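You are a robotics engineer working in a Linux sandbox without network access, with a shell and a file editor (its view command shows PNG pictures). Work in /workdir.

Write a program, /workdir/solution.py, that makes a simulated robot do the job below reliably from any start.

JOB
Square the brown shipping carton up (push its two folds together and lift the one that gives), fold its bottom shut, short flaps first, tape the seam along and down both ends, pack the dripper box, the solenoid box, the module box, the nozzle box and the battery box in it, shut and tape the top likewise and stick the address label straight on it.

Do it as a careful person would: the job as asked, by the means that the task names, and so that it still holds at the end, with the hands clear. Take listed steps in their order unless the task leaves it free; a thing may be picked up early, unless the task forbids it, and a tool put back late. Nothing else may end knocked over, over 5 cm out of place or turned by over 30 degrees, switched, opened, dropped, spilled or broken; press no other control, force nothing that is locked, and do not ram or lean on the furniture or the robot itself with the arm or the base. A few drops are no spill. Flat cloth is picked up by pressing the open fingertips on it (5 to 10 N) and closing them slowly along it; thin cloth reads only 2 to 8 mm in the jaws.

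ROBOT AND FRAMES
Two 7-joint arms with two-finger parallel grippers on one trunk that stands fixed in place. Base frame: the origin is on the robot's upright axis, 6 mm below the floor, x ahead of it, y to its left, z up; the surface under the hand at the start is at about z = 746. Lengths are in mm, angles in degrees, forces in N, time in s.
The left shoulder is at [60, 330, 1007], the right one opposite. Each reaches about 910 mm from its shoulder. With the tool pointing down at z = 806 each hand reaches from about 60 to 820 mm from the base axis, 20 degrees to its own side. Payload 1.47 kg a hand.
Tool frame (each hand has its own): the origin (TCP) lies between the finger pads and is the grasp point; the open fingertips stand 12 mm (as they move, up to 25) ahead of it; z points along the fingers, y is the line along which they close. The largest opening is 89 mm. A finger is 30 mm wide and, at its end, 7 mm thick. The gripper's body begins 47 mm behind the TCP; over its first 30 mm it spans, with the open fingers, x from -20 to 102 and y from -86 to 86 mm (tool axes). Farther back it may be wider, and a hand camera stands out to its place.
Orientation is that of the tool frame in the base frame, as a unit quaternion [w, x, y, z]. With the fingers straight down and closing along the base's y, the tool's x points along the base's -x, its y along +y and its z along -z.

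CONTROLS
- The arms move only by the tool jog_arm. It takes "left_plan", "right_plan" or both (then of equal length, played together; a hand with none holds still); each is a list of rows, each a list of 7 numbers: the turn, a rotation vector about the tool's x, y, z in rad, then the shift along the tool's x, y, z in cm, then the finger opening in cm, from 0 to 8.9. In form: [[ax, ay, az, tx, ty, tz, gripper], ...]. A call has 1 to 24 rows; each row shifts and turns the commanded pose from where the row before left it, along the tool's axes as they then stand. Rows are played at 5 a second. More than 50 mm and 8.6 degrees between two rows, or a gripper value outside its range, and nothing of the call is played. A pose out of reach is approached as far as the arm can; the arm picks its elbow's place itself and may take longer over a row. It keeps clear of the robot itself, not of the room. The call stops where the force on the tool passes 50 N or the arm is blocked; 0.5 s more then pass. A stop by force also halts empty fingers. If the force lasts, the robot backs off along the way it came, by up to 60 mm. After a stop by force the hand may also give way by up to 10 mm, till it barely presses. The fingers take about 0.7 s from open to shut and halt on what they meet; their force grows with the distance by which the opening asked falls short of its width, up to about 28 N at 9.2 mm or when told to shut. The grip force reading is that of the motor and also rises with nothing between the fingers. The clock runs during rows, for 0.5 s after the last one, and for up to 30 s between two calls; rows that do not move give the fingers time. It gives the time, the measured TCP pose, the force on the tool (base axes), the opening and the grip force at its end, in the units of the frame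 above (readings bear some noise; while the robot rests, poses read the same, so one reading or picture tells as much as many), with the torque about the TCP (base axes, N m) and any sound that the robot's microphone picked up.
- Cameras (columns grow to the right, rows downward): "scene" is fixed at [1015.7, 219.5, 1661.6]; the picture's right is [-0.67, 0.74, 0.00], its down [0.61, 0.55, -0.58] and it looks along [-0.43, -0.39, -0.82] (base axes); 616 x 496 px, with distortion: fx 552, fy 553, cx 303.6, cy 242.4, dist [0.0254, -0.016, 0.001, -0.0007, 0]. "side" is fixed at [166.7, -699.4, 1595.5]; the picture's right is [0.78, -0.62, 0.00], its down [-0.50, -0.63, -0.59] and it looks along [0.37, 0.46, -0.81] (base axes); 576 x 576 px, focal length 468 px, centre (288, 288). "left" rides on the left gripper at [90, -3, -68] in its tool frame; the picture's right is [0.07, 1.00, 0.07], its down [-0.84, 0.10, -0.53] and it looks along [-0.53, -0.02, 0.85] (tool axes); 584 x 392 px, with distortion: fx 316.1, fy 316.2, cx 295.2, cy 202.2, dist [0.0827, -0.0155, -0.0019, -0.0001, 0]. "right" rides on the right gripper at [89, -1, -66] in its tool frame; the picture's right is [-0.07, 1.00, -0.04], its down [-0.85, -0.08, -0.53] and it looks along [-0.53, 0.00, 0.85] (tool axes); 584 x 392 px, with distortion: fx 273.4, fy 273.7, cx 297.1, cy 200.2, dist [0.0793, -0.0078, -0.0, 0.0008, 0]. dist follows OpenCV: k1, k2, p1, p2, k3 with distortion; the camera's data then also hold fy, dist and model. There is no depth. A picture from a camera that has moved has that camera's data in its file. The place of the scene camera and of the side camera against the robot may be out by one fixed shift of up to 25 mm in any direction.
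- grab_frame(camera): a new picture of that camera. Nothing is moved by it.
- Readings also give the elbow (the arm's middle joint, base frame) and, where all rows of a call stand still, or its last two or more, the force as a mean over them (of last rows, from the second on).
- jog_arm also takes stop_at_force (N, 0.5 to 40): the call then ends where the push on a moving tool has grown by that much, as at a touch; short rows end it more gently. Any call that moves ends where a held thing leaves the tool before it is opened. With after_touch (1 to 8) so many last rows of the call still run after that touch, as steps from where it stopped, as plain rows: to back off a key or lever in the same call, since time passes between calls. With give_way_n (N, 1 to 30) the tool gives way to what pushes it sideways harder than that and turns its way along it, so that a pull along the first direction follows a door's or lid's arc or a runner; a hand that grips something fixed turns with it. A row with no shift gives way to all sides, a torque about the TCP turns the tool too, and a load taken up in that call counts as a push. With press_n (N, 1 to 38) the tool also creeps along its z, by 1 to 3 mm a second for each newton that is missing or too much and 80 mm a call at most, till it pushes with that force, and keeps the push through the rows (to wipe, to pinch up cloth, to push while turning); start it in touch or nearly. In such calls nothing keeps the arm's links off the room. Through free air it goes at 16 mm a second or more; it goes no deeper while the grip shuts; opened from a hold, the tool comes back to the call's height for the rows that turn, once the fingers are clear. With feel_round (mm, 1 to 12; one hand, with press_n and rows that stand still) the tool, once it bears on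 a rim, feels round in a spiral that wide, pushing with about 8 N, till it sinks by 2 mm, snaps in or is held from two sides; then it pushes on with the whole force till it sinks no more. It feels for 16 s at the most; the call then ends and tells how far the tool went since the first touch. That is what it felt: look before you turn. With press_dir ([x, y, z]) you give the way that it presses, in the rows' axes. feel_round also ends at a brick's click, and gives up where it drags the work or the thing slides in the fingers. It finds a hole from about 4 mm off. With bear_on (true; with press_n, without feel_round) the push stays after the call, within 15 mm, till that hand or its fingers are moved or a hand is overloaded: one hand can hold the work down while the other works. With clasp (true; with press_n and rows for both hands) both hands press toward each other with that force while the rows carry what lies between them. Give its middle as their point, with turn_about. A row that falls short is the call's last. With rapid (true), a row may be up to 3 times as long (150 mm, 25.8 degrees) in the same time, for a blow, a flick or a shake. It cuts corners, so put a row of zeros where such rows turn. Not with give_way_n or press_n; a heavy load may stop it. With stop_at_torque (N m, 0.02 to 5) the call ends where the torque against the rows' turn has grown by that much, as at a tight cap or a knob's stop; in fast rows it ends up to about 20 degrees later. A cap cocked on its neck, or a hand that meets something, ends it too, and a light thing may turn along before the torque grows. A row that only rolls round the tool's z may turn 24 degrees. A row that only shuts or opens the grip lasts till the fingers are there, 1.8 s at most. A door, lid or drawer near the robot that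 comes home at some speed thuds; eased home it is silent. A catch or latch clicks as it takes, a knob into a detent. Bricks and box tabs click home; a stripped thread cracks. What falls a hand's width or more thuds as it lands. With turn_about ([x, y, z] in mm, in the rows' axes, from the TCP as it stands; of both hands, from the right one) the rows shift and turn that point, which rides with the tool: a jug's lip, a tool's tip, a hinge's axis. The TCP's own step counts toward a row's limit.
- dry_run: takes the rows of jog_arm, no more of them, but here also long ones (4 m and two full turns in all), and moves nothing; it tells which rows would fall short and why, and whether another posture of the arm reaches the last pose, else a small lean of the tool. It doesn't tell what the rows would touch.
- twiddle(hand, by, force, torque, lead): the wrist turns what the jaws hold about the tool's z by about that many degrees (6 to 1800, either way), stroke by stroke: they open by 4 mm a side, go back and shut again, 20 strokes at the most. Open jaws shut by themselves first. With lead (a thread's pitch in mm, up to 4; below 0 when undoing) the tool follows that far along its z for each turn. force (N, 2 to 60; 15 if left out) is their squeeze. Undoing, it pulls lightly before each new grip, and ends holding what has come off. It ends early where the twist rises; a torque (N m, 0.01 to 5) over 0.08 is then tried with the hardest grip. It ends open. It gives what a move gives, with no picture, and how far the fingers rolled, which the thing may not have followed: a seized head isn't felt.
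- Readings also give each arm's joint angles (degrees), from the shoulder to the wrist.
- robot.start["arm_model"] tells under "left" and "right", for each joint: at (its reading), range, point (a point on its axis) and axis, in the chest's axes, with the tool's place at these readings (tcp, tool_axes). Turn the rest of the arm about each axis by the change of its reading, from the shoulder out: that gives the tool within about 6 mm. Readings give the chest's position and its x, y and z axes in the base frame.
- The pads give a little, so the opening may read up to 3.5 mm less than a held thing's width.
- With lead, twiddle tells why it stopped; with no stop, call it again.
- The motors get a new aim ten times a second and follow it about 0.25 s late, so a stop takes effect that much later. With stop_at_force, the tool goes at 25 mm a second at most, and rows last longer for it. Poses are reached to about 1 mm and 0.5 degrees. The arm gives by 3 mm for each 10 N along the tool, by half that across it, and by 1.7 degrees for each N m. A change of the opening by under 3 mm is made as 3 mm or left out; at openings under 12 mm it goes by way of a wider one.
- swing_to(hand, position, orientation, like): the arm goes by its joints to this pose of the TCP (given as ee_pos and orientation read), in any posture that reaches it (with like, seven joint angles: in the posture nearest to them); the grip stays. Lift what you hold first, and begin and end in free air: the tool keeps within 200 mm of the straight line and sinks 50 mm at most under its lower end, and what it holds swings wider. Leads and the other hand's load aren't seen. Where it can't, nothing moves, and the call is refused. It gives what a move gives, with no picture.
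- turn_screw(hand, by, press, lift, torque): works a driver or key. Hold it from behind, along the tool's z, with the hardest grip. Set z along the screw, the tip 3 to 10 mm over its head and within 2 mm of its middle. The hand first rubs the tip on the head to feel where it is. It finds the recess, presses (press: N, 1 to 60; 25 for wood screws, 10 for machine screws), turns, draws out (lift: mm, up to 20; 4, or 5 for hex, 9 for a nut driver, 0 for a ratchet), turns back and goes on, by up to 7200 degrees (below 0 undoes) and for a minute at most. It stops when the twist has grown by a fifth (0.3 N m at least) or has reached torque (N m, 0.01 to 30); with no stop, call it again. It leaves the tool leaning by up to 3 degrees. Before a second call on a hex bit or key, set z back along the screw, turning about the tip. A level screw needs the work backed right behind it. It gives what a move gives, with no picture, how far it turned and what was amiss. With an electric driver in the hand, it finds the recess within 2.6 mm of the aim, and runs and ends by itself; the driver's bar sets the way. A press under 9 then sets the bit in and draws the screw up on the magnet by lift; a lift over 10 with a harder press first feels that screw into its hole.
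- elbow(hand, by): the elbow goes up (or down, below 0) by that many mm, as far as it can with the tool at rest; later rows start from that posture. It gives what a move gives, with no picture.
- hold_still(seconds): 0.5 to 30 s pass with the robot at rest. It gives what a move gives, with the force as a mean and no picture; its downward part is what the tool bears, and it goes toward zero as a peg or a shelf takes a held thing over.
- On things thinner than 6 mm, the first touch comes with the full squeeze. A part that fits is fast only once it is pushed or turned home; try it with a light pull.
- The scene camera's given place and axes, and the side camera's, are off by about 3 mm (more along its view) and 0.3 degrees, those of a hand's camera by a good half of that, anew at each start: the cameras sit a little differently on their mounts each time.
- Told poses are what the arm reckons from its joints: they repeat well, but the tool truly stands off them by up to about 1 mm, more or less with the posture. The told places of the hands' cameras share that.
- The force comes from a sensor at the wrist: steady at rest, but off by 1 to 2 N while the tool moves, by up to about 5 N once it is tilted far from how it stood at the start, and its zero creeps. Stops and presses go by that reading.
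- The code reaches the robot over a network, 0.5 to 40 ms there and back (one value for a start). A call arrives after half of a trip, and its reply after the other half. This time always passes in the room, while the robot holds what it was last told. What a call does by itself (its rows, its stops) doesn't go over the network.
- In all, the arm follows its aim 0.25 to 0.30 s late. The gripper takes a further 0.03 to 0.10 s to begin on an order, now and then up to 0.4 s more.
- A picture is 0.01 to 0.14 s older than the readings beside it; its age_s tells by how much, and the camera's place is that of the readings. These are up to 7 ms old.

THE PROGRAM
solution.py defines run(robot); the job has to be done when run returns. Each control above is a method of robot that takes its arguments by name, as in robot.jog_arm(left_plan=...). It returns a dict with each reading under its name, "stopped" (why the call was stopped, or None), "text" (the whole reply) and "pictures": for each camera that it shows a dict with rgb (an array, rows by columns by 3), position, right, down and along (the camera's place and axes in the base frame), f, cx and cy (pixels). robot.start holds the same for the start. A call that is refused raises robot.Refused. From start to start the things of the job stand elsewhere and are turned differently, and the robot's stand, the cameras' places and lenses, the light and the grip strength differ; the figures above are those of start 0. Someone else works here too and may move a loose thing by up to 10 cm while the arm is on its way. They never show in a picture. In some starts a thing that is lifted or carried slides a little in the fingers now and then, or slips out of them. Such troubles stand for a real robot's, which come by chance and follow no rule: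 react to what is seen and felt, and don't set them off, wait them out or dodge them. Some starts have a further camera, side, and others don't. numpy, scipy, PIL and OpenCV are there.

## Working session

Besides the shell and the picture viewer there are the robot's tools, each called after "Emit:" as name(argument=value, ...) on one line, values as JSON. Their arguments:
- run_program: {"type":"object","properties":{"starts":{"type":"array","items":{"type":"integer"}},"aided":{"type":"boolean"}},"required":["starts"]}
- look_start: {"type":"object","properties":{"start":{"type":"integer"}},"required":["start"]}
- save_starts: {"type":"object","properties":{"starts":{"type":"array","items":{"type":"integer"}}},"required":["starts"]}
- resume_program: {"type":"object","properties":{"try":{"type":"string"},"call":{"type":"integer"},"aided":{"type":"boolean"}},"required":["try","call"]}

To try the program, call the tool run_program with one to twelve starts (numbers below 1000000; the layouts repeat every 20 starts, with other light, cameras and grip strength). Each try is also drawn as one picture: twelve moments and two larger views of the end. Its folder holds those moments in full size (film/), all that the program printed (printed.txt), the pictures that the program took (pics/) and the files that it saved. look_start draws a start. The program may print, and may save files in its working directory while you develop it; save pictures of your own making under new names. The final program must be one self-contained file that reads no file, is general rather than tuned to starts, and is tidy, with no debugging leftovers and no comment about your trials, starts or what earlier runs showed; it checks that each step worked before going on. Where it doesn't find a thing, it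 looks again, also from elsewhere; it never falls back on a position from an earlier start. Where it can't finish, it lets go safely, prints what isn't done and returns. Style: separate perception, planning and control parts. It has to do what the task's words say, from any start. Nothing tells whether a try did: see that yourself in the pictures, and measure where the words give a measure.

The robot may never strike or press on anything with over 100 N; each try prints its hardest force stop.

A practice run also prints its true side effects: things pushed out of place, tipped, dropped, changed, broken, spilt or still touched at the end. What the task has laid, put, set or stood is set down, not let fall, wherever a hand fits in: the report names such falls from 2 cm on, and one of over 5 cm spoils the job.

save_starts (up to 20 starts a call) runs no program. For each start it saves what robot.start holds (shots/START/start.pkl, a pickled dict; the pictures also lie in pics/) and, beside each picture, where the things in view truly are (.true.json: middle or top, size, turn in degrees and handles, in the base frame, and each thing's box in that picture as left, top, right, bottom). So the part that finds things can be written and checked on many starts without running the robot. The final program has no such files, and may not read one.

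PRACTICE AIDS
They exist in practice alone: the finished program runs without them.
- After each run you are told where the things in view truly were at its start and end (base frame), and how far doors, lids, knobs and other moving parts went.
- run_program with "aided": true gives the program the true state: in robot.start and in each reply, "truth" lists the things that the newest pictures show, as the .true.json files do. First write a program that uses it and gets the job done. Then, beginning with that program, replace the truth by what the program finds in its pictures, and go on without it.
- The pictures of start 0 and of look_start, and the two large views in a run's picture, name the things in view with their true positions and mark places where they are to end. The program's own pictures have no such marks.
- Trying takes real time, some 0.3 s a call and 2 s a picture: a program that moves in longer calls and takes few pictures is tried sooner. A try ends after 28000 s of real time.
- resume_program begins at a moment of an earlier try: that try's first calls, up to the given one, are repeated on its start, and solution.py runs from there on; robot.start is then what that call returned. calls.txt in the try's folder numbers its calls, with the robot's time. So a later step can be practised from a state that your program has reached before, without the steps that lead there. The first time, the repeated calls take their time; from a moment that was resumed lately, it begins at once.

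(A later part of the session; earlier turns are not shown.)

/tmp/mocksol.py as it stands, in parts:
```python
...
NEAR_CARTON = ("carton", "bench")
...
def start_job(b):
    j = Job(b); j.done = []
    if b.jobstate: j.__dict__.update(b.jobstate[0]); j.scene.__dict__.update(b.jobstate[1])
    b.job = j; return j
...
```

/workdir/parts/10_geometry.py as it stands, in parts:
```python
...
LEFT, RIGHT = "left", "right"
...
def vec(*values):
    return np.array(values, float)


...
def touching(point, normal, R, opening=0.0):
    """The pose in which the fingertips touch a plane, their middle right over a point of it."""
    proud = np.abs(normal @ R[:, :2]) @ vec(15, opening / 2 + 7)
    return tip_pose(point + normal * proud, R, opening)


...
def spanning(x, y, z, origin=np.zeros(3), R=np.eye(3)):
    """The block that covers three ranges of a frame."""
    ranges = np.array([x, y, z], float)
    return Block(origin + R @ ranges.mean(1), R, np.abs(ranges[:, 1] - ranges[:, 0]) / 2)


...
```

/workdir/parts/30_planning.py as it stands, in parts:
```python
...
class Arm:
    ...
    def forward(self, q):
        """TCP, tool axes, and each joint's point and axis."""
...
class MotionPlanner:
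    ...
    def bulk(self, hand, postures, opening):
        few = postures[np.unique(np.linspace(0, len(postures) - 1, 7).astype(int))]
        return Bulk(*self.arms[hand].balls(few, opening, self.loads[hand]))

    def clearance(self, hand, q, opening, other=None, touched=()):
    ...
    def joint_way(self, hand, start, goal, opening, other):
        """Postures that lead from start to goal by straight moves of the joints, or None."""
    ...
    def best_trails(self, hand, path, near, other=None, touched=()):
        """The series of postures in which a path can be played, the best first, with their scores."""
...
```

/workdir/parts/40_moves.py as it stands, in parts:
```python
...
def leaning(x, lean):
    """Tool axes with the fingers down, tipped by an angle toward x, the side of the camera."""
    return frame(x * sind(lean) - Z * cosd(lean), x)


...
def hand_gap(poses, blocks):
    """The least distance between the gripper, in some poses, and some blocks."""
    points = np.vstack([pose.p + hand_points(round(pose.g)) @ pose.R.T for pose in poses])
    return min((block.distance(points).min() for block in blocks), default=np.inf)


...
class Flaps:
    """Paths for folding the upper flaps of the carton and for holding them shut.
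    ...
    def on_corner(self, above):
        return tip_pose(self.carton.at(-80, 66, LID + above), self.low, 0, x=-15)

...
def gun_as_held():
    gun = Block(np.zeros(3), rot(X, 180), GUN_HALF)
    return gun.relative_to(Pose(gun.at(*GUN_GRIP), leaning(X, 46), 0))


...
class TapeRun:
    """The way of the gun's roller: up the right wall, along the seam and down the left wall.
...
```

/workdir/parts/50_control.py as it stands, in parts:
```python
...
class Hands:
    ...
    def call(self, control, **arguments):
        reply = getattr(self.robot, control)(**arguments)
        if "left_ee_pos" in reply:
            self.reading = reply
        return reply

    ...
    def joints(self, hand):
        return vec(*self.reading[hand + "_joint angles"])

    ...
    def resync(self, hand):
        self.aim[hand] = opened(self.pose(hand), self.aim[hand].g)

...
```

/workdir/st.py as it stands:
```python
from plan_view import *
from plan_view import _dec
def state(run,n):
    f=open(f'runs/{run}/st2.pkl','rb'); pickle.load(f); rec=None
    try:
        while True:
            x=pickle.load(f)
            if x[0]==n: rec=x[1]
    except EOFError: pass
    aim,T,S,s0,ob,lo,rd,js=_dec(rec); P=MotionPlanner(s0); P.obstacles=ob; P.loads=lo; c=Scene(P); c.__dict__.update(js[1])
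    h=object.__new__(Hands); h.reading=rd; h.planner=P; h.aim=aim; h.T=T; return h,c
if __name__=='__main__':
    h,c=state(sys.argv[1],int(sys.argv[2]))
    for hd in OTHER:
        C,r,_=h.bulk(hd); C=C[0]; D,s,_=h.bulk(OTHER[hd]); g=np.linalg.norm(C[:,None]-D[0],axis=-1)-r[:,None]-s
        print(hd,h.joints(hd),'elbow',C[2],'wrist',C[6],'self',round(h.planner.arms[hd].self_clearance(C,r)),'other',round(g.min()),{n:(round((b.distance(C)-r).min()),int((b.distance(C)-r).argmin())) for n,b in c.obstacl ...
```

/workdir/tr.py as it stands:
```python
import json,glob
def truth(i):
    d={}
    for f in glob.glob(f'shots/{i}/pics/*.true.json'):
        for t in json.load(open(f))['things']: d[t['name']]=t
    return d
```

Emit:
run_program(starts=[42,45], aided=true)

```text
start 42: the program ran to its end; ended at 495 s after 282 calls; force stops 0; side effects: pk nozzle is still touched; picture: runs/049_start42/film.png
truly, at the start (base frame, mm): brown shipping carton middle [443.0, -189.0, 732.0], turned -88.0 degrees; dripper box middle [364.0, 100.0, 750.0], turned -92.0 degrees; brown shipping carton inside top [403.0, -190.0, 824.0], turned -88.0 degrees; solenoid box middle [390.0, 282.0, 752.0], turned 84.0 degrees; module box middle [434.0, 75.0, 747.0], turned 68.0 degrees; nozzle box middle [558.0, 97.0, 745.0], turned -40.0 degrees; battery box middle [467.0, 176.0, 741.0], turned 158.0 degrees; address label middle [687.0, 145.0, 806.0], turned -102.0 degrees; brown shipping carton left wall middle [442.0, -169.0, 739.0], turned to 2.0 degrees (shut 90.0, open 0.0); brown shipping carton left top flap middle [529.0, -165.0, 739.0], turned to 0.0 degrees (shut 90.0, open 0.0); brown shipping carton front top flap middle [534.0, -185.0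, 732.0], turned to 0.0 degrees (shut 90.0, open 0.0); brown shipping carton back wall middle [450.0, -369.0, 742.0], turned to 178.0 degrees (shut 90.0, open 0.0); brown shipping carton left bottom flap middle [354.0, -172.0, 739.0], turned to 0.0 degrees (shut 90.0, open 0.0); brown shipping carton back top flap middle [541.0, -365.0, 742.0], turned to 0.0 degrees (shut 90.0, open 0.0); brown shipping carton front bottom flap middle [351.0, -193.0, 732.0], turned to 0.0 degrees (shut 90.0, open 0.0); brown shipping carton right wall middle [451.0, -389.0, 735.0], turned to 2.0 degrees (shut 90.0, open 0.0)
truly, at the end (base frame, mm): brown shipping carton middle [574.0, -150.0, 778.0], turned -80.0 degrees; dripper box middle [494.0, -219.0, 757.0], turned -81.0 degrees; brown shipping carton inside top [484.0, -165.0, 738.0], turned -80.0 degrees; solenoid box middle [541.0, -126.0, 759.0], turned -79.0 degrees; module box middle [470.0, -142.0, 754.0], turned -80.0 degrees; nozzle box middle [480.0, -138.0, 987.0], turned 100.0 degrees; battery box middle [467.0, 176.0, 741.0], turned 158.0 degrees; address label middle [687.0, 145.0, 806.0], turned -102.0 degrees; brown shipping carton left top flap middle [465.0, -56.0, 865.0], turned to 0.6 degrees (shut 90.0, open 0.0); brown shipping carton front top flap middle [574.0, -150.0, 869.0], turned to -0.5 degrees (shut 90.0, open 0.0); brown shipping carton back top flap middle [394.0, -181.0, 869.0], turned to 1.1 degrees (shut 90.0, open 0.0); brown shipping carton right top flap middle [502.0, -276.0, 865.0], turned to 0.1 degrees (shut 90.0, open 0.0); brown shipping carton left wall middle [465.0, -55.0, 778.0], turned to 89.7 degrees (shut 90.0, open 0.0); brown shipping carton back wall middle [393.0,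 -181.0, 778.0], turned to 90.3 degrees (shut 90.0, open 0.0); brown shipping carton right wall middle [502.0, -276.0, 778.0], turned to 89.7 degrees (shut 90.0, open 0.0); brown shipping carton left bottom flap middle [473.0, -100.0, 736.0], turned to 89.9 degrees (shut 90.0, open 0.0)
truly, parts that move: brown shipping carton left wall turns from 90 (shut) to 0 (open) degrees: 2 at the start, 2 to 135 on the way, 89.7 at the end; brown shipping carton left top flap turns from 90 (shut) to 0 (open) degrees: 0 at the start, -0.1 to 0.6 on the way, 0.6 at the end; brown shipping carton front top flap turns from 90 (shut) to 0 (open) degrees: 0 at the start, -0.5 to 1.5 on the way, -0.5 at the end; brown shipping carton back wall turns from 90 (shut) to 0 (open) degrees: 178 at the start, 45 to 178 on the way, 90.3 at the end; brown shipping carton left bottom flap turns from 90 (shut) to 0 (open) degrees: 0 at the start, 0 to 114.8 on the way, 89.9 at the end; brown shipping carton back top flap turns from 90 (shut) to 0 (open) degrees: 0 at the start, -0.3 to 2.3 on the way, 1.1 at the end; brown shipping carton front bottom flap turns from 90 (shut) to 0 (open) degrees: 0 at the start, 0 to 90.3 on the way, 90.1 at the end; brown shipping carton right wall turns from 90 (shut) to 0 (open) degrees: 2 at the start, 2 to 135 on the way, 89.7 at the end
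#12 survey ben;   fit tube [0.81] [-9.8  1.4] [ 0.2 -4.7]
#29 square car;   chose place to work  22 ([480.0, -165.0], -80) 1s
  fit open [0.82] [1.2 7.5] [0.2 1.6]
#42 stand cart; #79 {'stopped': 'stopped in row 3 (left hand): the held thing left the tool; the commanded pose is now the measured one'}
#83 fold botto;   held [ 1.4 -2.2 -1.7]
#108 {'heard': 'rip, rip'}
#110 {'heard': 'rip, rip'}
#115 {'heard': 'rip, rip, rip'}
#116 {'heard': 'rip, rip'}
#126 {'heard': 'snap'}
#143 tape botto;   chose room to turn t 16 ([480.0, -165.0], -80) 2s
  fit open [0.78] [3.2 5. ] [-0.1  0.1]
#171 turn carto; #190 pack dripp; trying again: the fingers have missed the solenoid box
#232 pack solen; #265 pack modul; trying again: the box does not come to stand where it should
EXC pack:2116 > insist:1877 > bring_in:2098 > box:1813 > locate:1786 KeyError('nozzle')
#282 end, real 486s cpu 23s

start 45: the program ran to its end; ended at 190 s after 100 calls; force stops 0; side effects: pk carton back bottom is still touched; pk carton front bottom is still touched; pk gun is still touched; picture: runs/049_start45/film.png
truly, at the start (base frame, mm): brown shipping carton middle [517.0, -98.0, 732.0], turned -99.0 degrees; dripper box middle [347.0, 263.0, 750.0], turned 35.0 degrees; brown shipping carton inside top [478.0, -92.0, 824.0], turned -99.0 degrees; solenoid box middle [455.0, 98.0, 752.0], turned -31.0 degrees; module box middle [568.0, 205.0, 747.0], turned 33.0 degrees; nozzle box middle [321.0, 79.0, 745.0], turned -41.0 degrees; battery box middle [331.0, -18.0, 741.0], turned -171.0 degrees; address label middle [648.0, 110.0, 806.0], turned -90.0 degrees; brown shipping carton back bottom flap middle [399.0, -262.0, 742.0], turned to 0.0 degrees (shut 90.0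, open 0.0); brown shipping carton back wall middle [490.0, -276.0, 742.0], turned to 178.0 degrees (shut 90.0, open 0.0); brown shipping carton back top flap middle [580.0, -290.0, 742.0], turned to 0.0 degrees (shut 90.0, open 0.0); brown shipping carton front bottom flap middle [427.0, -84.0, 732.0], turned to 0.0 degrees (shut 90.0, open 0.0); brown shipping carton left bottom flap middle [433.0, -65.0, 739.0], turned to 0.0 degrees (shut 90.0, open 0.0); brown shipping carton left wall middle [520.0, -78.0, 739.0], turned to 2.0 degrees (shut 90.0, open 0.0); brown shipping carton front top flap middle [607.0, -112.0, 732.0], turned to 0.0 degrees (shut 90.0, open 0.0); brown shipping carton left top flap middle [606.0, -91.0, 739.0], turned to 0.0 degrees (shut 90.0, open 0.0)
truly, at the end (base frame, mm): brown shipping carton middle [395.0, -181.0, 867.0], turned -81.0 degrees; dripper box middle [347.0, 263.0, 750.0], turned 35.0 degrees; brown shipping carton inside top [485.0, -166.0, 906.0], turned -81.0 degrees; solenoid box middle [455.0, 98.0, 752.0], turned -31.0 degrees; module box middle [568.0, 205.0, 747.0], turned 33.0 degrees; nozzle box middle [321.0, 79.0, 745.0], turned -41.0 degrees; battery box middle [331.0, -18.0, 741.0], turned -171.0 degrees; address label middle [648.0, 110.0, 806.0], turned -90.0 degrees; brown shipping carton left bottom flap middle [475.0, -99.0, 909.0], turned to 90.0 degrees (shut 90.0, open 0.0); brown shipping carton left wall middle [467.0, -54.0, 867.0], turned to 90.9 degrees (shut 90.0, open 0.0); red tape gun middle [460.0, -508.0, 871.0], turned -7.0 degrees; brown shipping carton back bottom flap middle [530.0, -155.0, 912.0], turned to 90.3 degrees (shut 90.0, open 0.0); brown shipping carton front bottom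 flap middle [440.0, -173.0, 912.0], turned to 90.3 degrees (shut 90.0, open 0.0); brown shipping carton back wall middle [575.0, -148.0, 867.0], turned to 89.1 degrees (shut 90.0, open 0.0); brown shipping carton right bottom flap middle [495.0, -230.0, 909.0], turned to 90.0 degrees (shut 90.0, open 0.0); brown shipping carton left top flap middle [467.0, -54.0, 779.0], turned to -0.0 degrees (shut 90.0, open 0.0)
truly, parts that move: brown shipping carton back bottom flap turns from 90 (shut) to 0 (open) degrees: 0 at the start, -1.3 to 90.3 on the way, 90.3 at the end; brown shipping carton back wall turns from 90 (shut) to 0 (open) degrees: 178 at the start, 45 to 178 on the way, 89.1 at the end; brown shipping carton back top flap turns from 90 (shut) to 0 (open) degrees: 0 at the start, 0 to 1.6 on the way, 1.6 at the end; brown shipping carton front bottom flap turns from 90 (shut) to 0 (open) degrees: 0 at the start, 0 to 90.3 on the way, 90.3 at the end; brown shipping carton left bottom flap turns from 90 (shut) to 0 (open) degrees: 0 at the start, 0 to 114.6 on the way, 90 at the end; brown shipping carton left wall turns from 90 (shut) to 0 (open) degrees: 2 at the start, 2 to 135 on the way, 90.9 at the end; brown shipping carton front top flap turns from 90 (shut) to 0 (open) degrees: 0 at the start, 0 to 1.2 on the way, 1.1 at the end; brown shipping carton left top flap turns from 90 (shut) to 0 (open) degrees: 0 at the start, 0 to 0 on the way, -0 at the end
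#14 survey ben;   fit tube [0.84] [-3.6 -1.6] [-1.8 -4.7]
#30 square car;   chose place to work  18 ([480.0, -165.0], -80) 0s
  fit open [0.81] [1.9 5.3] [-1.2 -0.3]
#44 stand cart; #84 fold botto; #88 swing posture off by 4
#97 REFUSED swing_to it found no way there; nothing moved
#98 REFUSED swing_to it found no way there; nothing moved
#99 REFUSED swing_to it found no way there; nothing moved
#100 REFUSED swing_to it found no way there; nothing moved
#100 NOWAY right lay_tape tape 1 now [  14.  -22.  -41.  156.  115.    2. -137.] 75.0
why right 18 [  62.  -56.  -45.  131.  -58.   56. -155.] self 156 {'other': (18, 28, 30, 0, 7)} slack 20 J 7 jump 8 bend 82 lost 0 / 43
EXC tape:2049 > lay_tape:2026 > _approach:2281 > approach:1652 NoWay('the right arm finds no clear way')
#100 end, real 200s cpu 19s
```

```bash
cd /workdir; sed -n 84,100p runs/049_start45/trace.txt | cut -c1-200; echo; sed -n '190,282p' runs/049_start42/trace.txt | cut -c1-150 | grep -v "swing\|approach"
```

```text
#84 pic right
#85 t175 jog_a picture._approach | r [ 415.4 -469.9 1002.8] F[-0.1  0.3  0. ] w88.8 
#86 pic right
#87 t178 swing take_gun._approach | r [ 554.  -555.9  954.4] F[ 0.2  0.6 -0.4] w88.8 
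#88 t179 swing take_gun._approach | r [ 465.3 -548.3  867.8] F[ 0.2 -0.1 -0.4] w88.8 
#89 t181 swing take_gun._approach | r [ 401.  -518.4  870. ] F[ 0.5  0.1 -0.3] w88.8 
#90 t181 jog_a take_gun._approach | r [ 400.2 -517.6  870.2] F[ 0.1  0.1 -0.7] w56.0 
#91 pic right
#92 t183 jog_a take_gun.move | r [ 399.7 -517.2  800.9] F[ 0.2  0.4 -0.5] w56.0 
#93 t185 jog_a take_gun.move | r [ 399.4 -517.2  760.8] F[ 0.   0.2 -0.2] w56.0 
#94 t187 jog_a take_gun.grip | r [ 399.  -517.4  761. ] F[-0.2 -0.2 -0.1] w22.0 
#95 t188 jog_a take_gun.shift | r [ 399.  -516.5  772.4] F[ 0.3  0.2 -4.3] w22.0 
#96 t189 jog_a take_gun.shift | r [ 399.5 -517.8  872.4] F[-0.4  0.6 -4.6] w22.0 

#190 pic left
#193 pic left
#195 t359 jog_a lift_box.reach | l [387.9 280.2 881.7] F[-0.2 -0.2 -0.1] w66.0 
#196 pic left
#197 t360 jog_a lift_box.move | l [388.1 280.8 816.1] F[-0.1  0.   0.1] w66.0 
#198 t362 jog_a lift_box.move | l [388.6 280.9 771.5] F[ 0.  -0.5 -0.1] w66.0 
#199 t364 jog_a lift_box.grip_gently | l [388.6 280.9 771.5] F[-0.2 -0.3  0.1] w42.0 
#200 t365 jog_a lift_box.grip_gently | l [388.6 280.9 771.5] F[ 0.  -0.4  0. ] w36.0 
#201 t366 jog_a lift_box.grip_gently | l [388.6 280.9 771.6] F[-0.1 -0.1  0.2] w30.7 
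#202 t367 jog_a lift_box.grip | l [388.6 280.9 771.6] F[ 0.1 -0.2  0.1] w66.0 
#203 t370 jog_a clear_hands.withdraw | l [ 387.9  280.8 1001.3] F[-0.1  0.  -0.2] w66.0 
#204 t371 jog_a clear_hands.withdraw | r [ 410.6 -450.2 1099. ] F[-0.4 -0.6  0.2] w59.5 
#206 pic left
#208 pic left
#209 t376 jog_a lift_box.reach | l [480.3 311.1 881.9] F[ 0.  -0.1  0. ] w66.0 
#210 pic left
#211 t377 jog_a lift_box.move | l [480.3 311.  816.8] F[ 0.   0.  -0.2] w66.0 
#212 t379 jog_a lift_box.move | l [480.  310.4 771.8] F[-0.3  0.1 -0.1] w66.0 
#213 t381 jog_a lift_box.grip_gently | l [479.9 310.4 771.7] F[-0.2 -0.1 -0.2] w43.2 
#214 t382 jog_a lift_box.grip_gently | l [480.  310.4 771.7] F[-0.2 -0.2  0. ] w42.7 
#215 t383 jog_a lift_box.shift | l [480.  310.3 781.4] F[ 0.1 -0.2 -1.3] w42.7 
#216 t384 jog_a lift_box.shift | l [479.8 310.5 881.7] F[-0.1 -0.1 -1. ] w42.7 
#217 t389 jog_a bring_in.reach | l [ 493.5 -135.9  992.6] F[ 0.  -0.1 -1.2] w42.7 
#218 t390 jog_a bring_in.reach | l [ 496.1 -136.   992.4] F[-0.4 -0.3 -1.1] w42.7 
#219 t392 jog_a set_box_down.move | l [ 496.  -135.8  829.6] F[-0.1 -0.1 -1.1] w42.7 
#220 t395 jog_a set_box_down.move | l [ 495.8 -136.3  779.2] F[-0.1 -0.5  0.3] w42.7 {'stopped': 'touch'}
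#221 t396 jog_a set_box_down.grip | l [ 495.6 -136.3  779. ] F[-0.8 -0.1 -0.3] w49.2 
#222 t397 jog_a bring_in.shift | l [ 495.8 -136.   820.1] F[ 0.1 -0.2  0. ] w49.7 
#223 t399 jog_a bring_in.move | l [ 496.  -135.8  991.5] F[-0.1  0.  -0.6] w49.7 
#225 pic left
#226 t402 jog_a pack.reach | l [ 456.7 -144.5  991.2] F[ 0.3 -0.1 -0.2] w0.0 
#227 t404 jog_a pack.move | l [ 457.  -144.   818.6] F[ 0.  -0.1  0. ] w0.0 
#228 t407 jog_a pack.move | l [ 456.5 -143.8  768.3] F[-0.5  0.3 -0.3] w0.0 
#229 t410 jog_a pack.move | l [ 489.6 -137.5  817.5] F[-0.2 -0.1 -0.2] w0.0 
#230 t412 jog_a pack.move | l [ 489.5 -138.3  990.6] F[-0.4  0.3 -0.9] w0.0 
#232 pic left
#234 pic left
#235 t421 jog_a lift_box.reach | l [434.5  72.5 872.2] F[-0.2 -0.3 -0.2] w66.7 
#236 pic left
#237 t422 jog_a lift_box.move | l [433.5  71.6 807.3] F[0.  0.1 0.2] w66.7 
#238 t424 jog_a lift_box.move | l [433.7  72.7 761.7] F[-0.3  0.   0.1] w66.7 
#239 t426 jog_a lift_box.grip_gently | l [433.6  72.6 761.8] F[-0.3 -0.2  0.2] w44.4 
#240 t427 jog_a lift_box.grip_gently | l [433.6  72.6 761.9] F[-0.4  0.1  0.5] w43.9 
#241 t428 jog_a lift_box.shift | l [433.6  72.2 772. ] F[-0.3 -0.2 -0.6] w43.9 
#242 t430 jog_a lift_box.shift | l [433.7  73.2 871.1] F[-0.2 -0.1 -0.6] w43.7 
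#243 t435 jog_a bring_in.reach | l [ 469.  -139.9  991.1] F[-0.2 -0.1 -0.6] w43.7 
#244 t437 jog_a set_box_down.move | l [ 468.9 -139.8  819. ] F[ 0.  -0.1 -0.3] w43.7 
#245 t440 jog_a set_box_down.move | l [ 469.4 -139.1  769.1] F[-0.1 -0.4  0.6] w43.9 {'stopped': 'touch'}
#246 t441 jog_a set_box_down.grip | l [ 469.4 -139.   769.1] F[ 0.1 -0.1  0.1] w51.1 
#247 t442 jog_a bring_in.shift | l [ 470.  -139.6  811.3] F[-0.1 -0.4 -0.2] w51.1 
#248 t444 jog_a bring_in.move | l [ 469.8 -139.9  992.6] F[ 0.1  0.  -0.4] w51.1 
#250 pic left
#251 t448 jog_a pack.reach | l [ 511.9 -137.6  992.2] F[-0.1  0.1  0. ] w0.0 
#252 t449 jog_a pack.reach | l [ 512.3 -136.8  991.3] F[0.  0.  0.2] w0.0 
#253 t451 jog_a pack.move | l [ 512.4 -136.5  808.1] F[ 0.   0.2 -0.1] w0.0 
#254 t452 jog_a pack.move | l [ 512.1 -136.9  798.1] F[-0.6  0.1  0.9] w0.0 {'stopped': 'touch'}
#255 t454 jog_a pack.move | l [ 511.3 -136.1  808.8] F[-0.1 -0.1 -0.1] w0.0 
#256 t455 jog_a pack.move | l [ 512.8 -135.9  992. ] F[-0.2  0.  -0.3] w0.0 
#258 pic left
#259 t459 jog_a pack.reach | l [ 513.5 -135.3  991.3] F[0.  0.3 0.4] w0.0 
#260 t462 jog_a pack.move | l [ 513.2 -135.7  809.1] F[-0.1 -0.1 -0.1] w0.0 
#261 t463 jog_a pack.move | l [ 513.6 -136.1  798.1] F[-0.3 -0.1  0.8] w0.0 {'stopped': 'touch'}
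#262 t464 jog_a pack.move | l [ 512.5 -135.4  808.8] F[ 0.   0.  -0.2] w0.0 
#263 t466 jog_a pack.move | l [ 513.7 -134.6  991.7] F[0.2 0.1 0.3] w0.0 
#265 pic left
#268 pic left
#269 t473 jog_a lift_box.reach | l [556.7  95.6 869.6] F[ 0.1 -0.3  0.2] w64.8 
#270 t474 jog_a lift_box.reach | l [557.9  96.7 868.2] F[-0.2  0.3  0.1] w64.8 
#271 pic left
#272 t475 jog_a lift_box.move | l [556.9  96.7 802.7] F[-0.1 -0.1  0.2] w64.8 
#273 t478 jog_a lift_box.move | l [557.2  96.1 757.5] F[-0.1 -0.1 -0.1] w64.8 
#274 t479 jog_a lift_box.grip_gently | l [557.2  96.1 757.6] F[ 0.  -0.2  0.3] w41.3 
#275 t480 jog_a lift_box.grip_gently | l [557.2  96.1 757.8] F[-0.1 -0.1  0.1] w40.8 
#276 t481 jog_a lift_box.shift | l [557.4  96.3 768. ] F[ 0.1  0.1 -0.5] w40.8 
#277 t483 jog_a lift_box.shift | l [557.1  96.4 868.4] F[-0.3  0.1 -0.3] w40.8 
#278 t488 jog_a bring_in.reach | l [ 479.7 -137.9  990.8] F[ 0.   0.3 -0.2] w40.8 
#279 t490 jog_a set_box_down.move | l [ 479.5 -138.1  814. ] F[-0.1  0.2 -0.3] w40.8 
#280 t491 jog_a set_box_down.move | l [ 479.6 -138.3  798.9] F[-0.2 -0.3  0.6] w40.8 {'stopped': 'touch'}
#281 t494 jog_a clear_hands.withdraw | l [ 479.4 -138.2 1000.3] F[ 0.1 -0.4 -0.3] w40.8 
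#282 t495 jog_a clear_hands.withdraw | r [ 410.8 -450.5 1099.8] F[-0.6 -0.7  0. ] w59.5 
```

View /workdir/runs/049_start42/film.png

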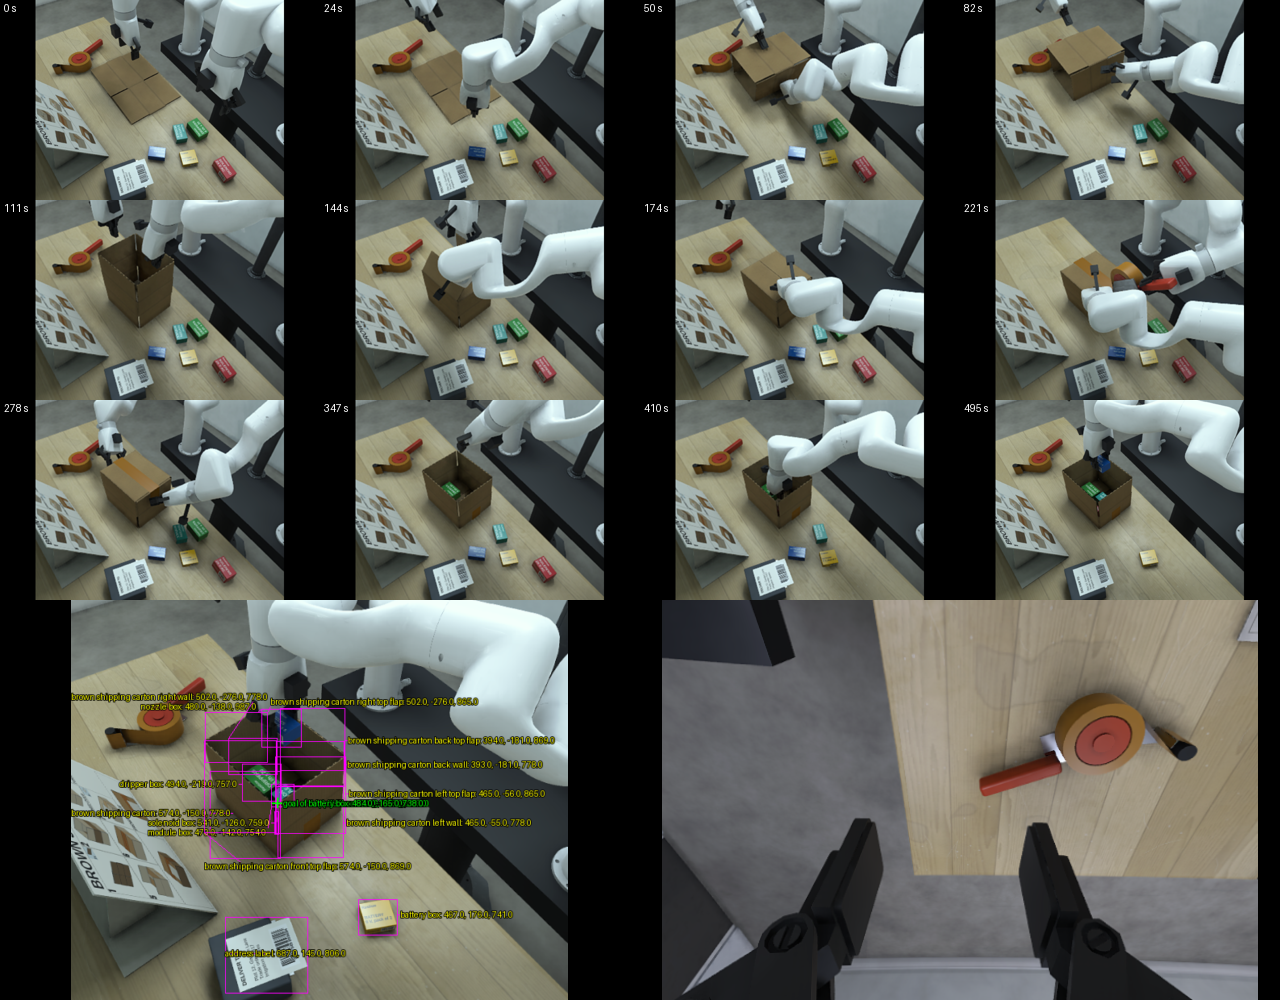

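```bash
cd /workdir
cat > /tmp/a.py <<'E'
import sys; sys.path.insert(0,'/workdir')
from st import *
h,c=state('049_start45',96); P=h.planner; arm=P.arms[RIGHT]; q0=h.joints(RIGHT)
path=TapeRun(c.carton,gun_as_held()).path()
for tr in P.best_trails(RIGHT,path,q0,h.bulk(LEFT,[Flaps(c.carton).on_corner(0)]),(*NEAR_CARTON,LEFT))[0][:4]:
    way=P.joint_way(RIGHT,q0,tr[0],22,h.bulk(LEFT)); print(np.round(way))
    t=np.linspace(0,1,11)[:,None]; q=q0+(way[0]-q0)*t; p,R=arm.forward(q)[:2]
    print(p.T.round()); print(R[:,2,2].round(2), P.clearance(RIGHT,q,22,h.bulk(LEFT)).round())
E
python3 /tmp/a.py; grep -c swing runs/0{3,4}*/calls.txt | grep -v ':0' | tr '\n' ' '; grep REFUSED runs/*/printed.txt | cut -c1-120
```

```text
[[  24.  -50.  -39.  140.    3.   26. -152.]
 [  62.  -56.  -45.  131.  -58.   56. -155.]]
[[ 400.  431.  458.  480.  495.  505.  509.  509.  506.  500.  492.]
 [-518. -519. -515. -507. -497. -486. -474. -465. -458. -455. -456.]
 [ 872.  909.  947.  985. 1023. 1059. 1093. 1123. 1149. 1172. 1193.]]
[-0.7 -0.7 -0.6 -0.5 -0.5 -0.5 -0.5 -0.4 -0.4 -0.5 -0.5] [ 75.  68.  58.  73.  95. 122. 126. 129. 132. 134. 137.]
[[  27.  -52.  -40.  140.    1.   29. -151.]
 [  67.  -60.  -45.  130.  -62.   60. -153.]]
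[[ 400.  434.  462.  484.  499.  508.  511.  509.  504.  496.  487.]
 [-518. -517. -510. -499. -485. -470. -457. -446. -438. -435. -438.]
 [ 872.  911.  951.  991. 1031. 1068. 1101. 1131. 1156. 1178. 1197.]]
[-0.7 -0.7 -0.6 -0.5 -0.5 -0.5 -0.4 -0.4 -0.4 -0.5 -0.5] [ 75.  65.  58.  77. 103. 118. 126. 131. 134. 137. 140.]
[[  18.  -45.  -37.  141.   10.   20. -156.]
 [  52.  -49.  -41.  132.  -47.   47. -162.]]
[[ 400.  427.  450.  470.  485.  496.  503.  506.  505.  502.  496.]
 [-518. -523. -525. -523. -519. -514. -507. -501. -497. -494. -493.]
 [ 872.  905.  939.  974. 1010. 1044. 1076. 1107. 1135. 1161. 1185.]]
[-0.7 -0.7 -0.6 -0.6 -0.5 -0.5 -0.5 -0.5 -0.5 -0.5 -0.5] [ 75.  73.  60.  67.  84. 103. 122. 124. 127. 129. 131.]
[[  30.  -55.  -40.  139.   -2.   31. -149.]
 [  72.  -64.  -46.  130.  -66.   65. -150.]]
[[ 400.  436.  466.  488.  503.  510.  511.  507.  500.  491.  482.]
 [-518. -514. -504. -490. -473. -455. -439. -426. -418. -416. -420.]
 [ 872.  913.  955.  997. 1038. 1076. 1109. 1138. 1163. 1183. 1200.]]
[-0.7 -0.6 -0.6 -0.5 -0.5 -0.4 -0.4 -0.4 -0.4 -0.5 -0.5] [ 75.  63.  60.  81. 110. 115. 124. 133. 137. 140. 143.]
runs/031_start2/calls.txt:10 runs/033_start2/calls.txt:10 runs/034_start2/calls.txt:10 runs/035_start2/calls.txt:10 runs/036_start2/calls.txt:17 runs/037_start2/calls.txt:17 runs/038_start2/calls.txt:17 runs/039_start2/calls.txt:17 runs/040_start2/calls.txt:19 runs/041_start2/calls.txt:17 runs/042_start2/calls.txt:21 runs/043_start2/calls.txt:23 runs/044_start2/calls.txt:17 runs/045_start42/calls.txt:2 runs/045_start43/calls.txt:11 runs/048_start43/calls.txt:2 runs/049_start42/calls.txt:15 runs/049_start45/calls.txt:6 runs/049_start45/printed.txt:#97 REFUSED swing_to it found no way there; nothing moved
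runs/049_start45/printed.txt:#98 REFUSED swing_to it found no way there; nothing moved
runs/049_start45/printed.txt:#99 REFUSED swing_to it found no way there; nothing moved
runs/049_start45/printed.txt:#100 REFUSED swing_to it found no way there; nothing moved
```

```bash
cd /workdir && cat > parts_dev/x9.py <<'E'
def main(b):
    j = start_job(b)
    P = b.planner; arm = P.arms[RIGHT]
    def sw(q, tag):
        p, R = arm.forward(q)[:2]; x, y, z, w = Rotation.from_matrix(R).as_quat().tolist()
        try:
            r = b.call('swing_to', hand=RIGHT, position=p.tolist(), orientation=[w, x, y, z], like=q.tolist()); b.resync(RIGHT); print(tag, 'ok', q, b.joints(RIGHT)); return True
        except b.robot.Refused: print(tag, 'no', q); return False
    q0 = b.joints(RIGHT); via = vec(24, -50, -39, 140, 3, 26, -152); goal = vec(62, -56, -45, 131, -58, 56, -155)
    for t in np.arange(1, 11) / 10:
        sw(q0 + (via - q0) * t, t)
    sw(goal, 'goal')
    sw(q0, 'back') or sw(via, 'via') and sw(q0, 'back')
E
./b x9 049_start45 96
```

```text
(no output)
```

Emit:
resume_program(try="049_start45", call=96)

```text
start 45: the program ran to its end; ended at 203 s after 14 calls; force stops 0; side effects: pk carton back bottom is still touched; pk carton front bottom is still touched; pk gun is still touched; picture: runs/050_start45/film.png
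truly, at the start (base frame, mm): brown shipping carton middle [517.0, -98.0, 732.0], turned -99.0 degrees; dripper box middle [347.0, 263.0, 750.0], turned 35.0 degrees; brown shipping carton inside top [478.0, -92.0, 824.0], turned -99.0 degrees; solenoid box middle [455.0, 98.0, 752.0], turned -31.0 degrees; module box middle [568.0, 205.0, 747.0], turned 33.0 degrees; nozzle box middle [321.0, 79.0, 745.0], turned -41.0 degrees; battery box middle [331.0, -18.0, 741.0], turned -171.0 degrees; address label middle [648.0, 110.0, 806.0], turned -90.0 degrees; brown shipping carton back bottom flap middle [399.0, -262.0, 742.0], turned to 0.0 degrees (shut 90.0, open 0.0); brown shipping carton back wall middle [490.0, -276.0, 742.0], turned to 178.0 degrees (shut 90.0, open 0.0); brown shipping carton back top flap middle [580.0, -290.0, 742.0], turned to 0.0 degrees (shut 90.0, open 0.0); brown shipping carton front bottom flap middle [427.0, -84.0, 732.0], turned to 0.0 degrees (shut 90.0, open 0.0); brown shipping carton left bottom flap middle [433.0, -65.0, 739.0], turned to 0.0 degrees (shut 90.0, open 0.0); brown shipping carton left wall middle [520.0, -78.0, 739.0], turned to 2.0 degrees (shut 90.0, open 0.0); brown shipping carton front top flap middle [607.0, -112.0, 732.0], turned to 0.0 degrees (shut 90.0, open 0.0); brown shipping carton left top flap middle [606.0, -91.0, 739.0], turned to 0.0 degrees (shut 90.0, open 0.0)
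truly, at the end (base frame, mm): brown shipping carton middle [395.0, -181.0, 867.0], turned -81.0 degrees; dripper box middle [347.0, 263.0, 750.0], turned 35.0 degrees; brown shipping carton inside top [485.0, -166.0, 906.0], turned -81.0 degrees; solenoid box middle [455.0, 98.0, 752.0], turned -31.0 degrees; module box middle [568.0, 205.0, 747.0], turned 33.0 degrees; nozzle box middle [321.0, 79.0, 745.0], turned -41.0 degrees; battery box middle [331.0, -18.0, 741.0], turned -171.0 degrees; address label middle [648.0, 110.0, 806.0], turned -90.0 degrees; brown shipping carton left bottom flap middle [475.0, -99.0, 909.0], turned to 90.0 degrees (shut 90.0, open 0.0); brown shipping carton left wall middle [467.0, -54.0, 867.0], turned to 90.9 degrees (shut 90.0, open 0.0); red tape gun middle [503.0, -423.0, 1145.0], turned 69.0 degrees; brown shipping carton back bottom flap middle [530.0, -155.0, 912.0], turned to 90.3 degrees (shut 90.0, open 0.0); brown shipping carton front bottom flap middle [440.0, -173.0, 912.0], turned to 90.3 degrees (shut 90.0, open 0.0); brown shipping carton back wall middle [575.0, -148.0, 867.0], turned to 89.1 degrees (shut 90.0, open 0.0); brown shipping carton right bottom flap middle [495.0, -230.0, 909.0], turned to 90.0 degrees (shut 90.0, open 0.0); brown shipping carton left top flap middle [467.0, -54.0, 779.0], turned to -0.0 degrees (shut 90.0, open 0.0)
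truly, parts that move: brown shipping carton back bottom flap turns from 90 (shut) to 0 (open) degrees: 0 at the start, -1.3 to 90.3 on the way, 90.3 at the end; brown shipping carton back wall turns from 90 (shut) to 0 (open) degrees: 178 at the start, 45 to 178 on the way, 89.1 at the end; brown shipping carton back top flap turns from 90 (shut) to 0 (open) degrees: 0 at the start, -0.1 to 1.6 on the way, 1.6 at the end; brown shipping carton front bottom flap turns from 90 (shut) to 0 (open) degrees: 0 at the start, 0 to 90.3 on the way, 90.3 at the end; brown shipping carton left bottom flap turns from 90 (shut) to 0 (open) degrees: 0 at the start, 0 to 114.6 on the way, 90 at the end; brown shipping carton left wall turns from 90 (shut) to 0 (open) degrees: 2 at the start, 2 to 135 on the way, 90.9 at the end; brown shipping carton front top flap turns from 90 (shut) to 0 (open) degrees: 0 at the start, -0.4 to 1.3 on the way, -0.4 at the end; brown shipping carton left top flap turns from 90 (shut) to 0 (open) degrees: 0 at the start, 0 to 0 on the way, -0 at the end
0.1 ok [  15.3  -24.4  -40.7  154.6  104.     4.3 -138.8] [  12.1  -23.2  -37.7  154.6  105.3    5.7 -139.4]
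0.2 ok [  16.2  -27.2  -40.5  153.    92.8    6.7 -140.2] [  13.5  -26.   -38.1  152.8   94.6    8.2 -141.3]
0.3 ok [  17.2  -30.   -40.3  151.3   81.5    9.1 -141.7] [  16.5  -29.6  -39.8  151.2   82.9    9.8 -143.1]
0.4 ok [  18.2  -32.9  -40.1  149.7   70.3   11.5 -143.2] [  18.6  -32.9  -40.5  149.7   70.6   11.2 -143.3]
0.5 ok [  19.1  -35.8  -40.   148.1   59.1   14.  -144.7] [  19.1  -35.5  -39.9  148.    60.2   14.  -145.5]
0.6 ok [  20.1  -38.6  -39.8  146.5   47.9   16.4 -146.1] [  19.5  -38.   -39.2  146.2   49.9   16.7 -147.8]
0.7 ok [  21.1  -41.5  -39.6  144.9   36.7   18.8 -147.6] [  21.9  -42.   -40.3  145.1   35.7   18.4 -146.9]
0.8 ok [  22.1  -44.3  -39.4  143.2   25.4   21.2 -149.1] [  21.7  -44.   -39.1  143.    26.8   21.5 -150.1]
0.9 ok [  23.   -47.2  -39.2  141.6   14.2   23.6 -150.5] [  24.1  -47.7  -40.1  141.7   12.7   23.4 -149.7]
1.0 ok [  24.  -50.  -39.  140.    3.   26. -152.] [  24.8  -50.4  -39.6  139.8    1.7   26.3 -150.9]
goal ok [  62.  -56.  -45.  131.  -58.   56. -155.] [  60.5  -54.9  -44.9  131.2  -56.3   54.2 -155.9]
#108 REFUSED swing_to it found no way there; nothing moved
back no [  14.3  -21.5  -40.9  156.2  115.2    1.9 -137.3]
via ok [  24.  -50.  -39.  140.    3.   26. -152.] [  24.9  -50.5  -39.6  140.     0.7   26.1 -150.6]
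#110 REFUSED swing_to it found no way there; nothing moved
back no [  14.3  -21.5  -40.9  156.2  115.2    1.9 -137.3]
#110 end, real 24s cpu 1s
```

```bash
cd /workdir && cat > /tmp/a.py <<'E'
import sys; sys.path.insert(0,'/workdir')
from lib import *
walls=[spanning((s*108,s*200),(-200,200),(-48,137)) for s in (-1,1)]+[spanning((-200,200),(s*88,s*200),(-48,137)) for s in (-1,1)]
for g in (0,57):
  for h in (6,20,35):
    o=[]
    for lean in (-15,-10,-5,0,12,25,30,35,40):
        us=[u for u in range(-90,95,2) if hand_gap([touching(vec(u,0,-42+h+k),Z,leaning(X,lean),g) for k in (0,30,60,90)],walls)>5]
        o.append((lean,us[0],us[-1]) if us else (lean,))
    print(g,h,o)
E
python3 /tmp/a.py
```

```text
0 6 [(-15, -74, -36), (-10, -64, -28), (-5, -54, -18), (0, -44, -8), (12, -16, 14), (25, 12, 40), (30, 36, 52), (35, 60, 64), (40, 76, 76)]
0 20 [(-15, -74, -36), (-10, -64, -28), (-5, -54, -18), (0, -44, -8), (12, -16, 14), (25, 12, 40), (30, 24, 52), (35, 50, 64), (40, 74, 76)]
0 35 [(-15, -74, -36), (-10, -64, -28), (-5, -54, -18), (0, -44, -8), (12, -16, 14), (25, 10, 40), (30, 20, 52), (35, 36, 64), (40, 62, 90)]
57 6 [(-15, -74, -36), (-10, -64, -28), (-5, -54, -18), (0, -44, -8), (12, -16, 12), (25, 16, 40), (30, 34, 50), (35, 60, 62), (40,)]
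57 20 [(-15, -74, -36), (-10, -64, -28), (-5, -54, -18), (0, -44, -8), (12, -16, 12), (25, 10, 40), (30, 24, 50), (35, 48, 62), (40, 74, 74)]
57 35 [(-15, -74, -36), (-10, -64, -28), (-5, -54, -18), (0, -44, -8), (12, -16, 12), (25, 10, 40), (30, 20, 50), (35, 36, 62), (40, 60, 76)]
```

```bash
cd /workdir && grep -n "open_up\|fold\.\|lead_flaps\|press_along\|tip\." runs/049_start42/trace.txt | grep -v "approach\|bear" | cut -c1-190 | head -48
```

```text
17:#17 t35 jog_a open_up.play | l [437.6 -63.4 773.9] F[ 0.5  0.2 -0.1] w0.0 | r [ 454.6 -491.6  774. ] F[ 0.4 -0.1  0.5] w0.0 
18:#18 t36 jog_a open_up.play | l [437.1 -63.1 757.1] F[ 0.1 -0.1  0. ] w0.0 | r [ 453.9 -491.3  757.3] F[-0.1  0.1  0.5] w0.0 
19:#19 t38 jog_a open_up.play | l [439.8 -67.9 755.1] F[-6.  27.4  9.4] w0.0 | r [ 452.3 -485.9  760.8] F[  1.4 -25.5   0.6] w0.0 
20:#20 t42 jog_a open_up.play | l [441.9 -79.3 755.3] F[-2.2 20.8  5.8] w0.0 | r [ 453.9 -488.1  843.5] F[  0.8 -15.1   2.8] w0.0 
21:#21 t46 jog_a open_up.play | l [ 442.4 -182.4  753.1] F[-0.6  5.  -0.8] w0.0 | r [ 454.4 -467.1  932.3] F[-0.1 -2.5  7.7] w0.0 
22:#22 t50 jog_a open_up.play | r [ 448.  -345.   929.3] F[0.2 0.2 1.1] w0.0 
23:#23 t53 jog_a open_up.play | l [436.4 -53.4 965.6] F[ 0.   0.6 -0.1] w0.0 
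24:#24 t56 jog_a open_up.play | r [ 445.7 -277.   885.2] F[-0.1  0.   2.6] w0.0 
25:#25 t70 hold_ open_up.wait  
26:#26 t76 jog_a open_up.play | r [ 453.  -471.5  980.2] F[0.1 0.2 0.8] w0.0 
33:#33 t87 jog_a tip.play | l [ 437.8 -178.4  826.1] F[ 0.   0.5 -1. ] w60.0 | r [ 452.5 -499.1  826. ] F[ 0.3 -0.1 -0.1] w60.0 
34:#34 t88 jog_a tip.play | l [ 440.6 -202.1  825.8] F[-1.6 10.8  0.7] w60.7 | r [ 450.6 -478.9  825.6] F[  1. -10.   0.] w60.7 
35:#35 t93 jog_a tip.play | l [451.4 -98.7 912. ] F[-1.6 11.6 -1.8] w60.7 | r [ 482.6 -373.8  915.4] F[  1.6 -11.2   0. ] w61.2 
36:#36 t96 jog_a tip.play | l [461.2 -29.7 877.7] F[-2.1 12.2  0. ] w60.7 | r [ 508.4 -302.4  878.8] F[  2.4 -11.5   0.1] w61.2 
37:#37 t98 jog_a tip.play | l [461.7 -29.1 870.9] F[-0.1  3.   0.4] w60.0 | r [ 508.1 -303.8  872.1] F[ 0.8 -2.2  0.2] w60.0 {'stopped': 'touch'}
38:#38 t99 jog_a tip.move | l [460.4 -23.5 871.5] F[0.2 0.4 0.2] w60.0 | r [ 508.6 -308.3  871.6] F[0.3 0.  0.3] w60.0 
39:#39 t100 jog_a tip.play | l [455.3 -15.2 871.7] F[0.3 0.7 0.5] w60.0 | r [ 508.5 -313.8  871.4] F[ 0.3 -0.4  0.1] w60.0 
40:#40 t101 jog_a tip.play | l [449.   20.5 942.4] F[0.5 0.5 0.4] w60.0 | r [ 514.8 -348.7  941.2] F[ 0.4 -0.3  0. ] w60.0 
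48:#48 t114 jog_a lead_flaps.move | l [ 467.7  -52.7 1023.8] F[0.5 0.4 7.5] w0.0 | r [ 508.7 -279.1 1023.4] F[-0.8 -0.3  9.4] w0.0 
50:#50 t117 jog_a press_along.move | l [ 474.5  -93.6 1009.7] F[-0.9 -0.5  7.5] w0.0 | r [ 502.  -237.9 1010.7] F[1.6 1.1 9.1] w0.0 
51:#51 t120 jog_a lead_flaps.move | l [ 478.2 -104.1  917.7] F[-0.2  0.9  4.5] w0.0 | r [ 499.3 -227.6  916.3] F[ 0.2 -0.7  4.8] w0.0 
52:#52 t123 hold_ fold.wait  
53:#53 t126 jog_a fold.move | l [ 470.9  -74.2 1053.7] F[ 0.1  0.7 -0.3] w0.0 | r [ 503.3 -255.7 1053. ] F[-0.1  0.1 -0.1] w0.0 
57:#57 t134 jog_a fold.move | r [ 483.2 -166.5  985. ] F[0.  0.1 0.3] w88.8 
58:#58 t136 jog_a fold.move | r [ 483.4 -166.3  921.6] F[ 1.2 -0.2  3.6] w89.3 
59:#59 t138 jog_a lead_flaps.move | l [ 569.   -72.4 1025. ] F[-0.1  1.6  7.4] w0.0 
61:#61 t140 jog_a press_along.move | l [ 528.4  -79.9 1011. ] F[-0.1  1.8  9.5] w0.0 
62:#62 t142 jog_a lead_flaps.move | l [ 516.5  -82.3 1001.6] F[2.  0.1 4.7] w0.0 
63:#63 t144 jog_a fold.move | r [ 458.4 -170.7 1062.7] F[ 0.  -0.2 -0.1] w88.8 
64:#64 t146 jog_a fold.move | l [516.7 -82.  948.6] F[0.4 2.1 7.7] w0.0 
69:#69 t150 jog_a fold.move | r [ 401.5 -225.9 1062.9] F[ 0.2  0.  -0.2] w0.0 
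70:#70 t152 jog_a lead_flaps.move | r [ 402.7 -225.8 1027.9] F[-0.2 -0.7  8.6] w0.0 
72:#72 t154 jog_a press_along.move | r [ 449.7 -217.8 1015.2] F[-0.2 -0.5  7.5] w0.0 
73:#73 t157 jog_a lead_flaps.move | r [ 495.2 -210.2  939.8] F[ 0.4 -0.6  3.2] w0.0 
75:#75 t164 jog_a fold.move | l [476.4 -77.5 940.5] F[0.1 0.3 0.5] w55.9 
79:#79 t168 jog_a fold.shift | r [ 501.4 -248.7 1004.2] F[-0.2 -0.3  0.3] w0.0 {'stopped': 'stopped in row 3 (left hand): the held thing left the tool; the commanded pose is now the measured
80:#80 t168 jog_a fold.shift | l [477.6 -79.2 937.6] F[-1.1  1.4 15.8] w56.9 | r [ 501.  -248.4 1004.5] F[ 0.1 -0.5  0.3] w0.0 
147:#147 t277 jog_a tip.play | l [455.7 -11.  871.8] F[-0.6 -0.1 -0.6] w59.5 | r [ 515.1 -327.2  870.5] F[ 0.  -1.  -0.2] w59.5 
148:#148 t278 jog_a tip.play | l [460.9 -33.  870.8] F[-3.1  9.6  1.3] w60.7 | r [ 511.9 -305.6  871.5] F[ 1.6 -9.  -0.8] w60.0 
149:#149 t281 jog_a tip.play | l [460.1 -28.1 912.8] F[-2.3 11.1 -0.2] w60.5 | r [ 507.6 -301.1  913.9] F[  2.5 -11.2  -0.4] w60.7 
150:#150 t284 jog_a tip.play | l [462.8 -27.  831.9] F[-2.5 11.2  1.2] w60.7 | r [ 509.7 -300.4  832.1] F[  2.7 -11.6  -0.7] w60.7 
151:#151 t286 jog_a tip.play | l [462.2 -26.4 827.4] F[-0.1  2.5  0.2] w59.5 | r [ 509.9 -301.2  828.2] F[ 0.2 -2.4 -0.5] w59.5 {'stopped': 'touch'}
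152:#152 t286 jog_a tip.move | l [460.9 -21.4 828.5] F[0.2 0.4 0.9] w59.5 | r [ 510.7 -306.7  828.7] F[ 0.1 -0.3  0.5] w59.5 
153:#153 t287 jog_a tip.play | l [457.5 -14.6 826.5] F[0.1 0.3 0.7] w59.5 | r [ 511.  -313.4  825.8] F[ 0.2 -0.5  0.4] w59.5 
154:#154 t288 jog_a tip.play | l [450.7  20.5 896.6] F[0.1 0.  0.9] w59.5 | r [ 516.5 -349.5  896.2] F[ 0.4 -0.5  0. ] w59.5 
160:#160 t303 jog_a tip.play | l [447.8  -7.4 825.1] F[-0.6  0.1 -1.4] w59.5 | r [ 503.6 -323.4  825.3] F[-0.1 -0.5  0.1] w59.5 
161:#161 t305 jog_a tip.play | l [454.3 -30.7 826. ] F[-2.6 11.1  0.4] w60.5 | r [ 501.6 -303.8  825.4] F[  2.1 -10.9   0.8] w60.5 
162:#162 t309 jog_a tip.play | l [459.  -29.1 912.7] F[-2.2 13.5 -0.5] w60.7 | r [ 506.  -302.3  914.9] F[  2.2 -12.6   0.3] w60.7 
```

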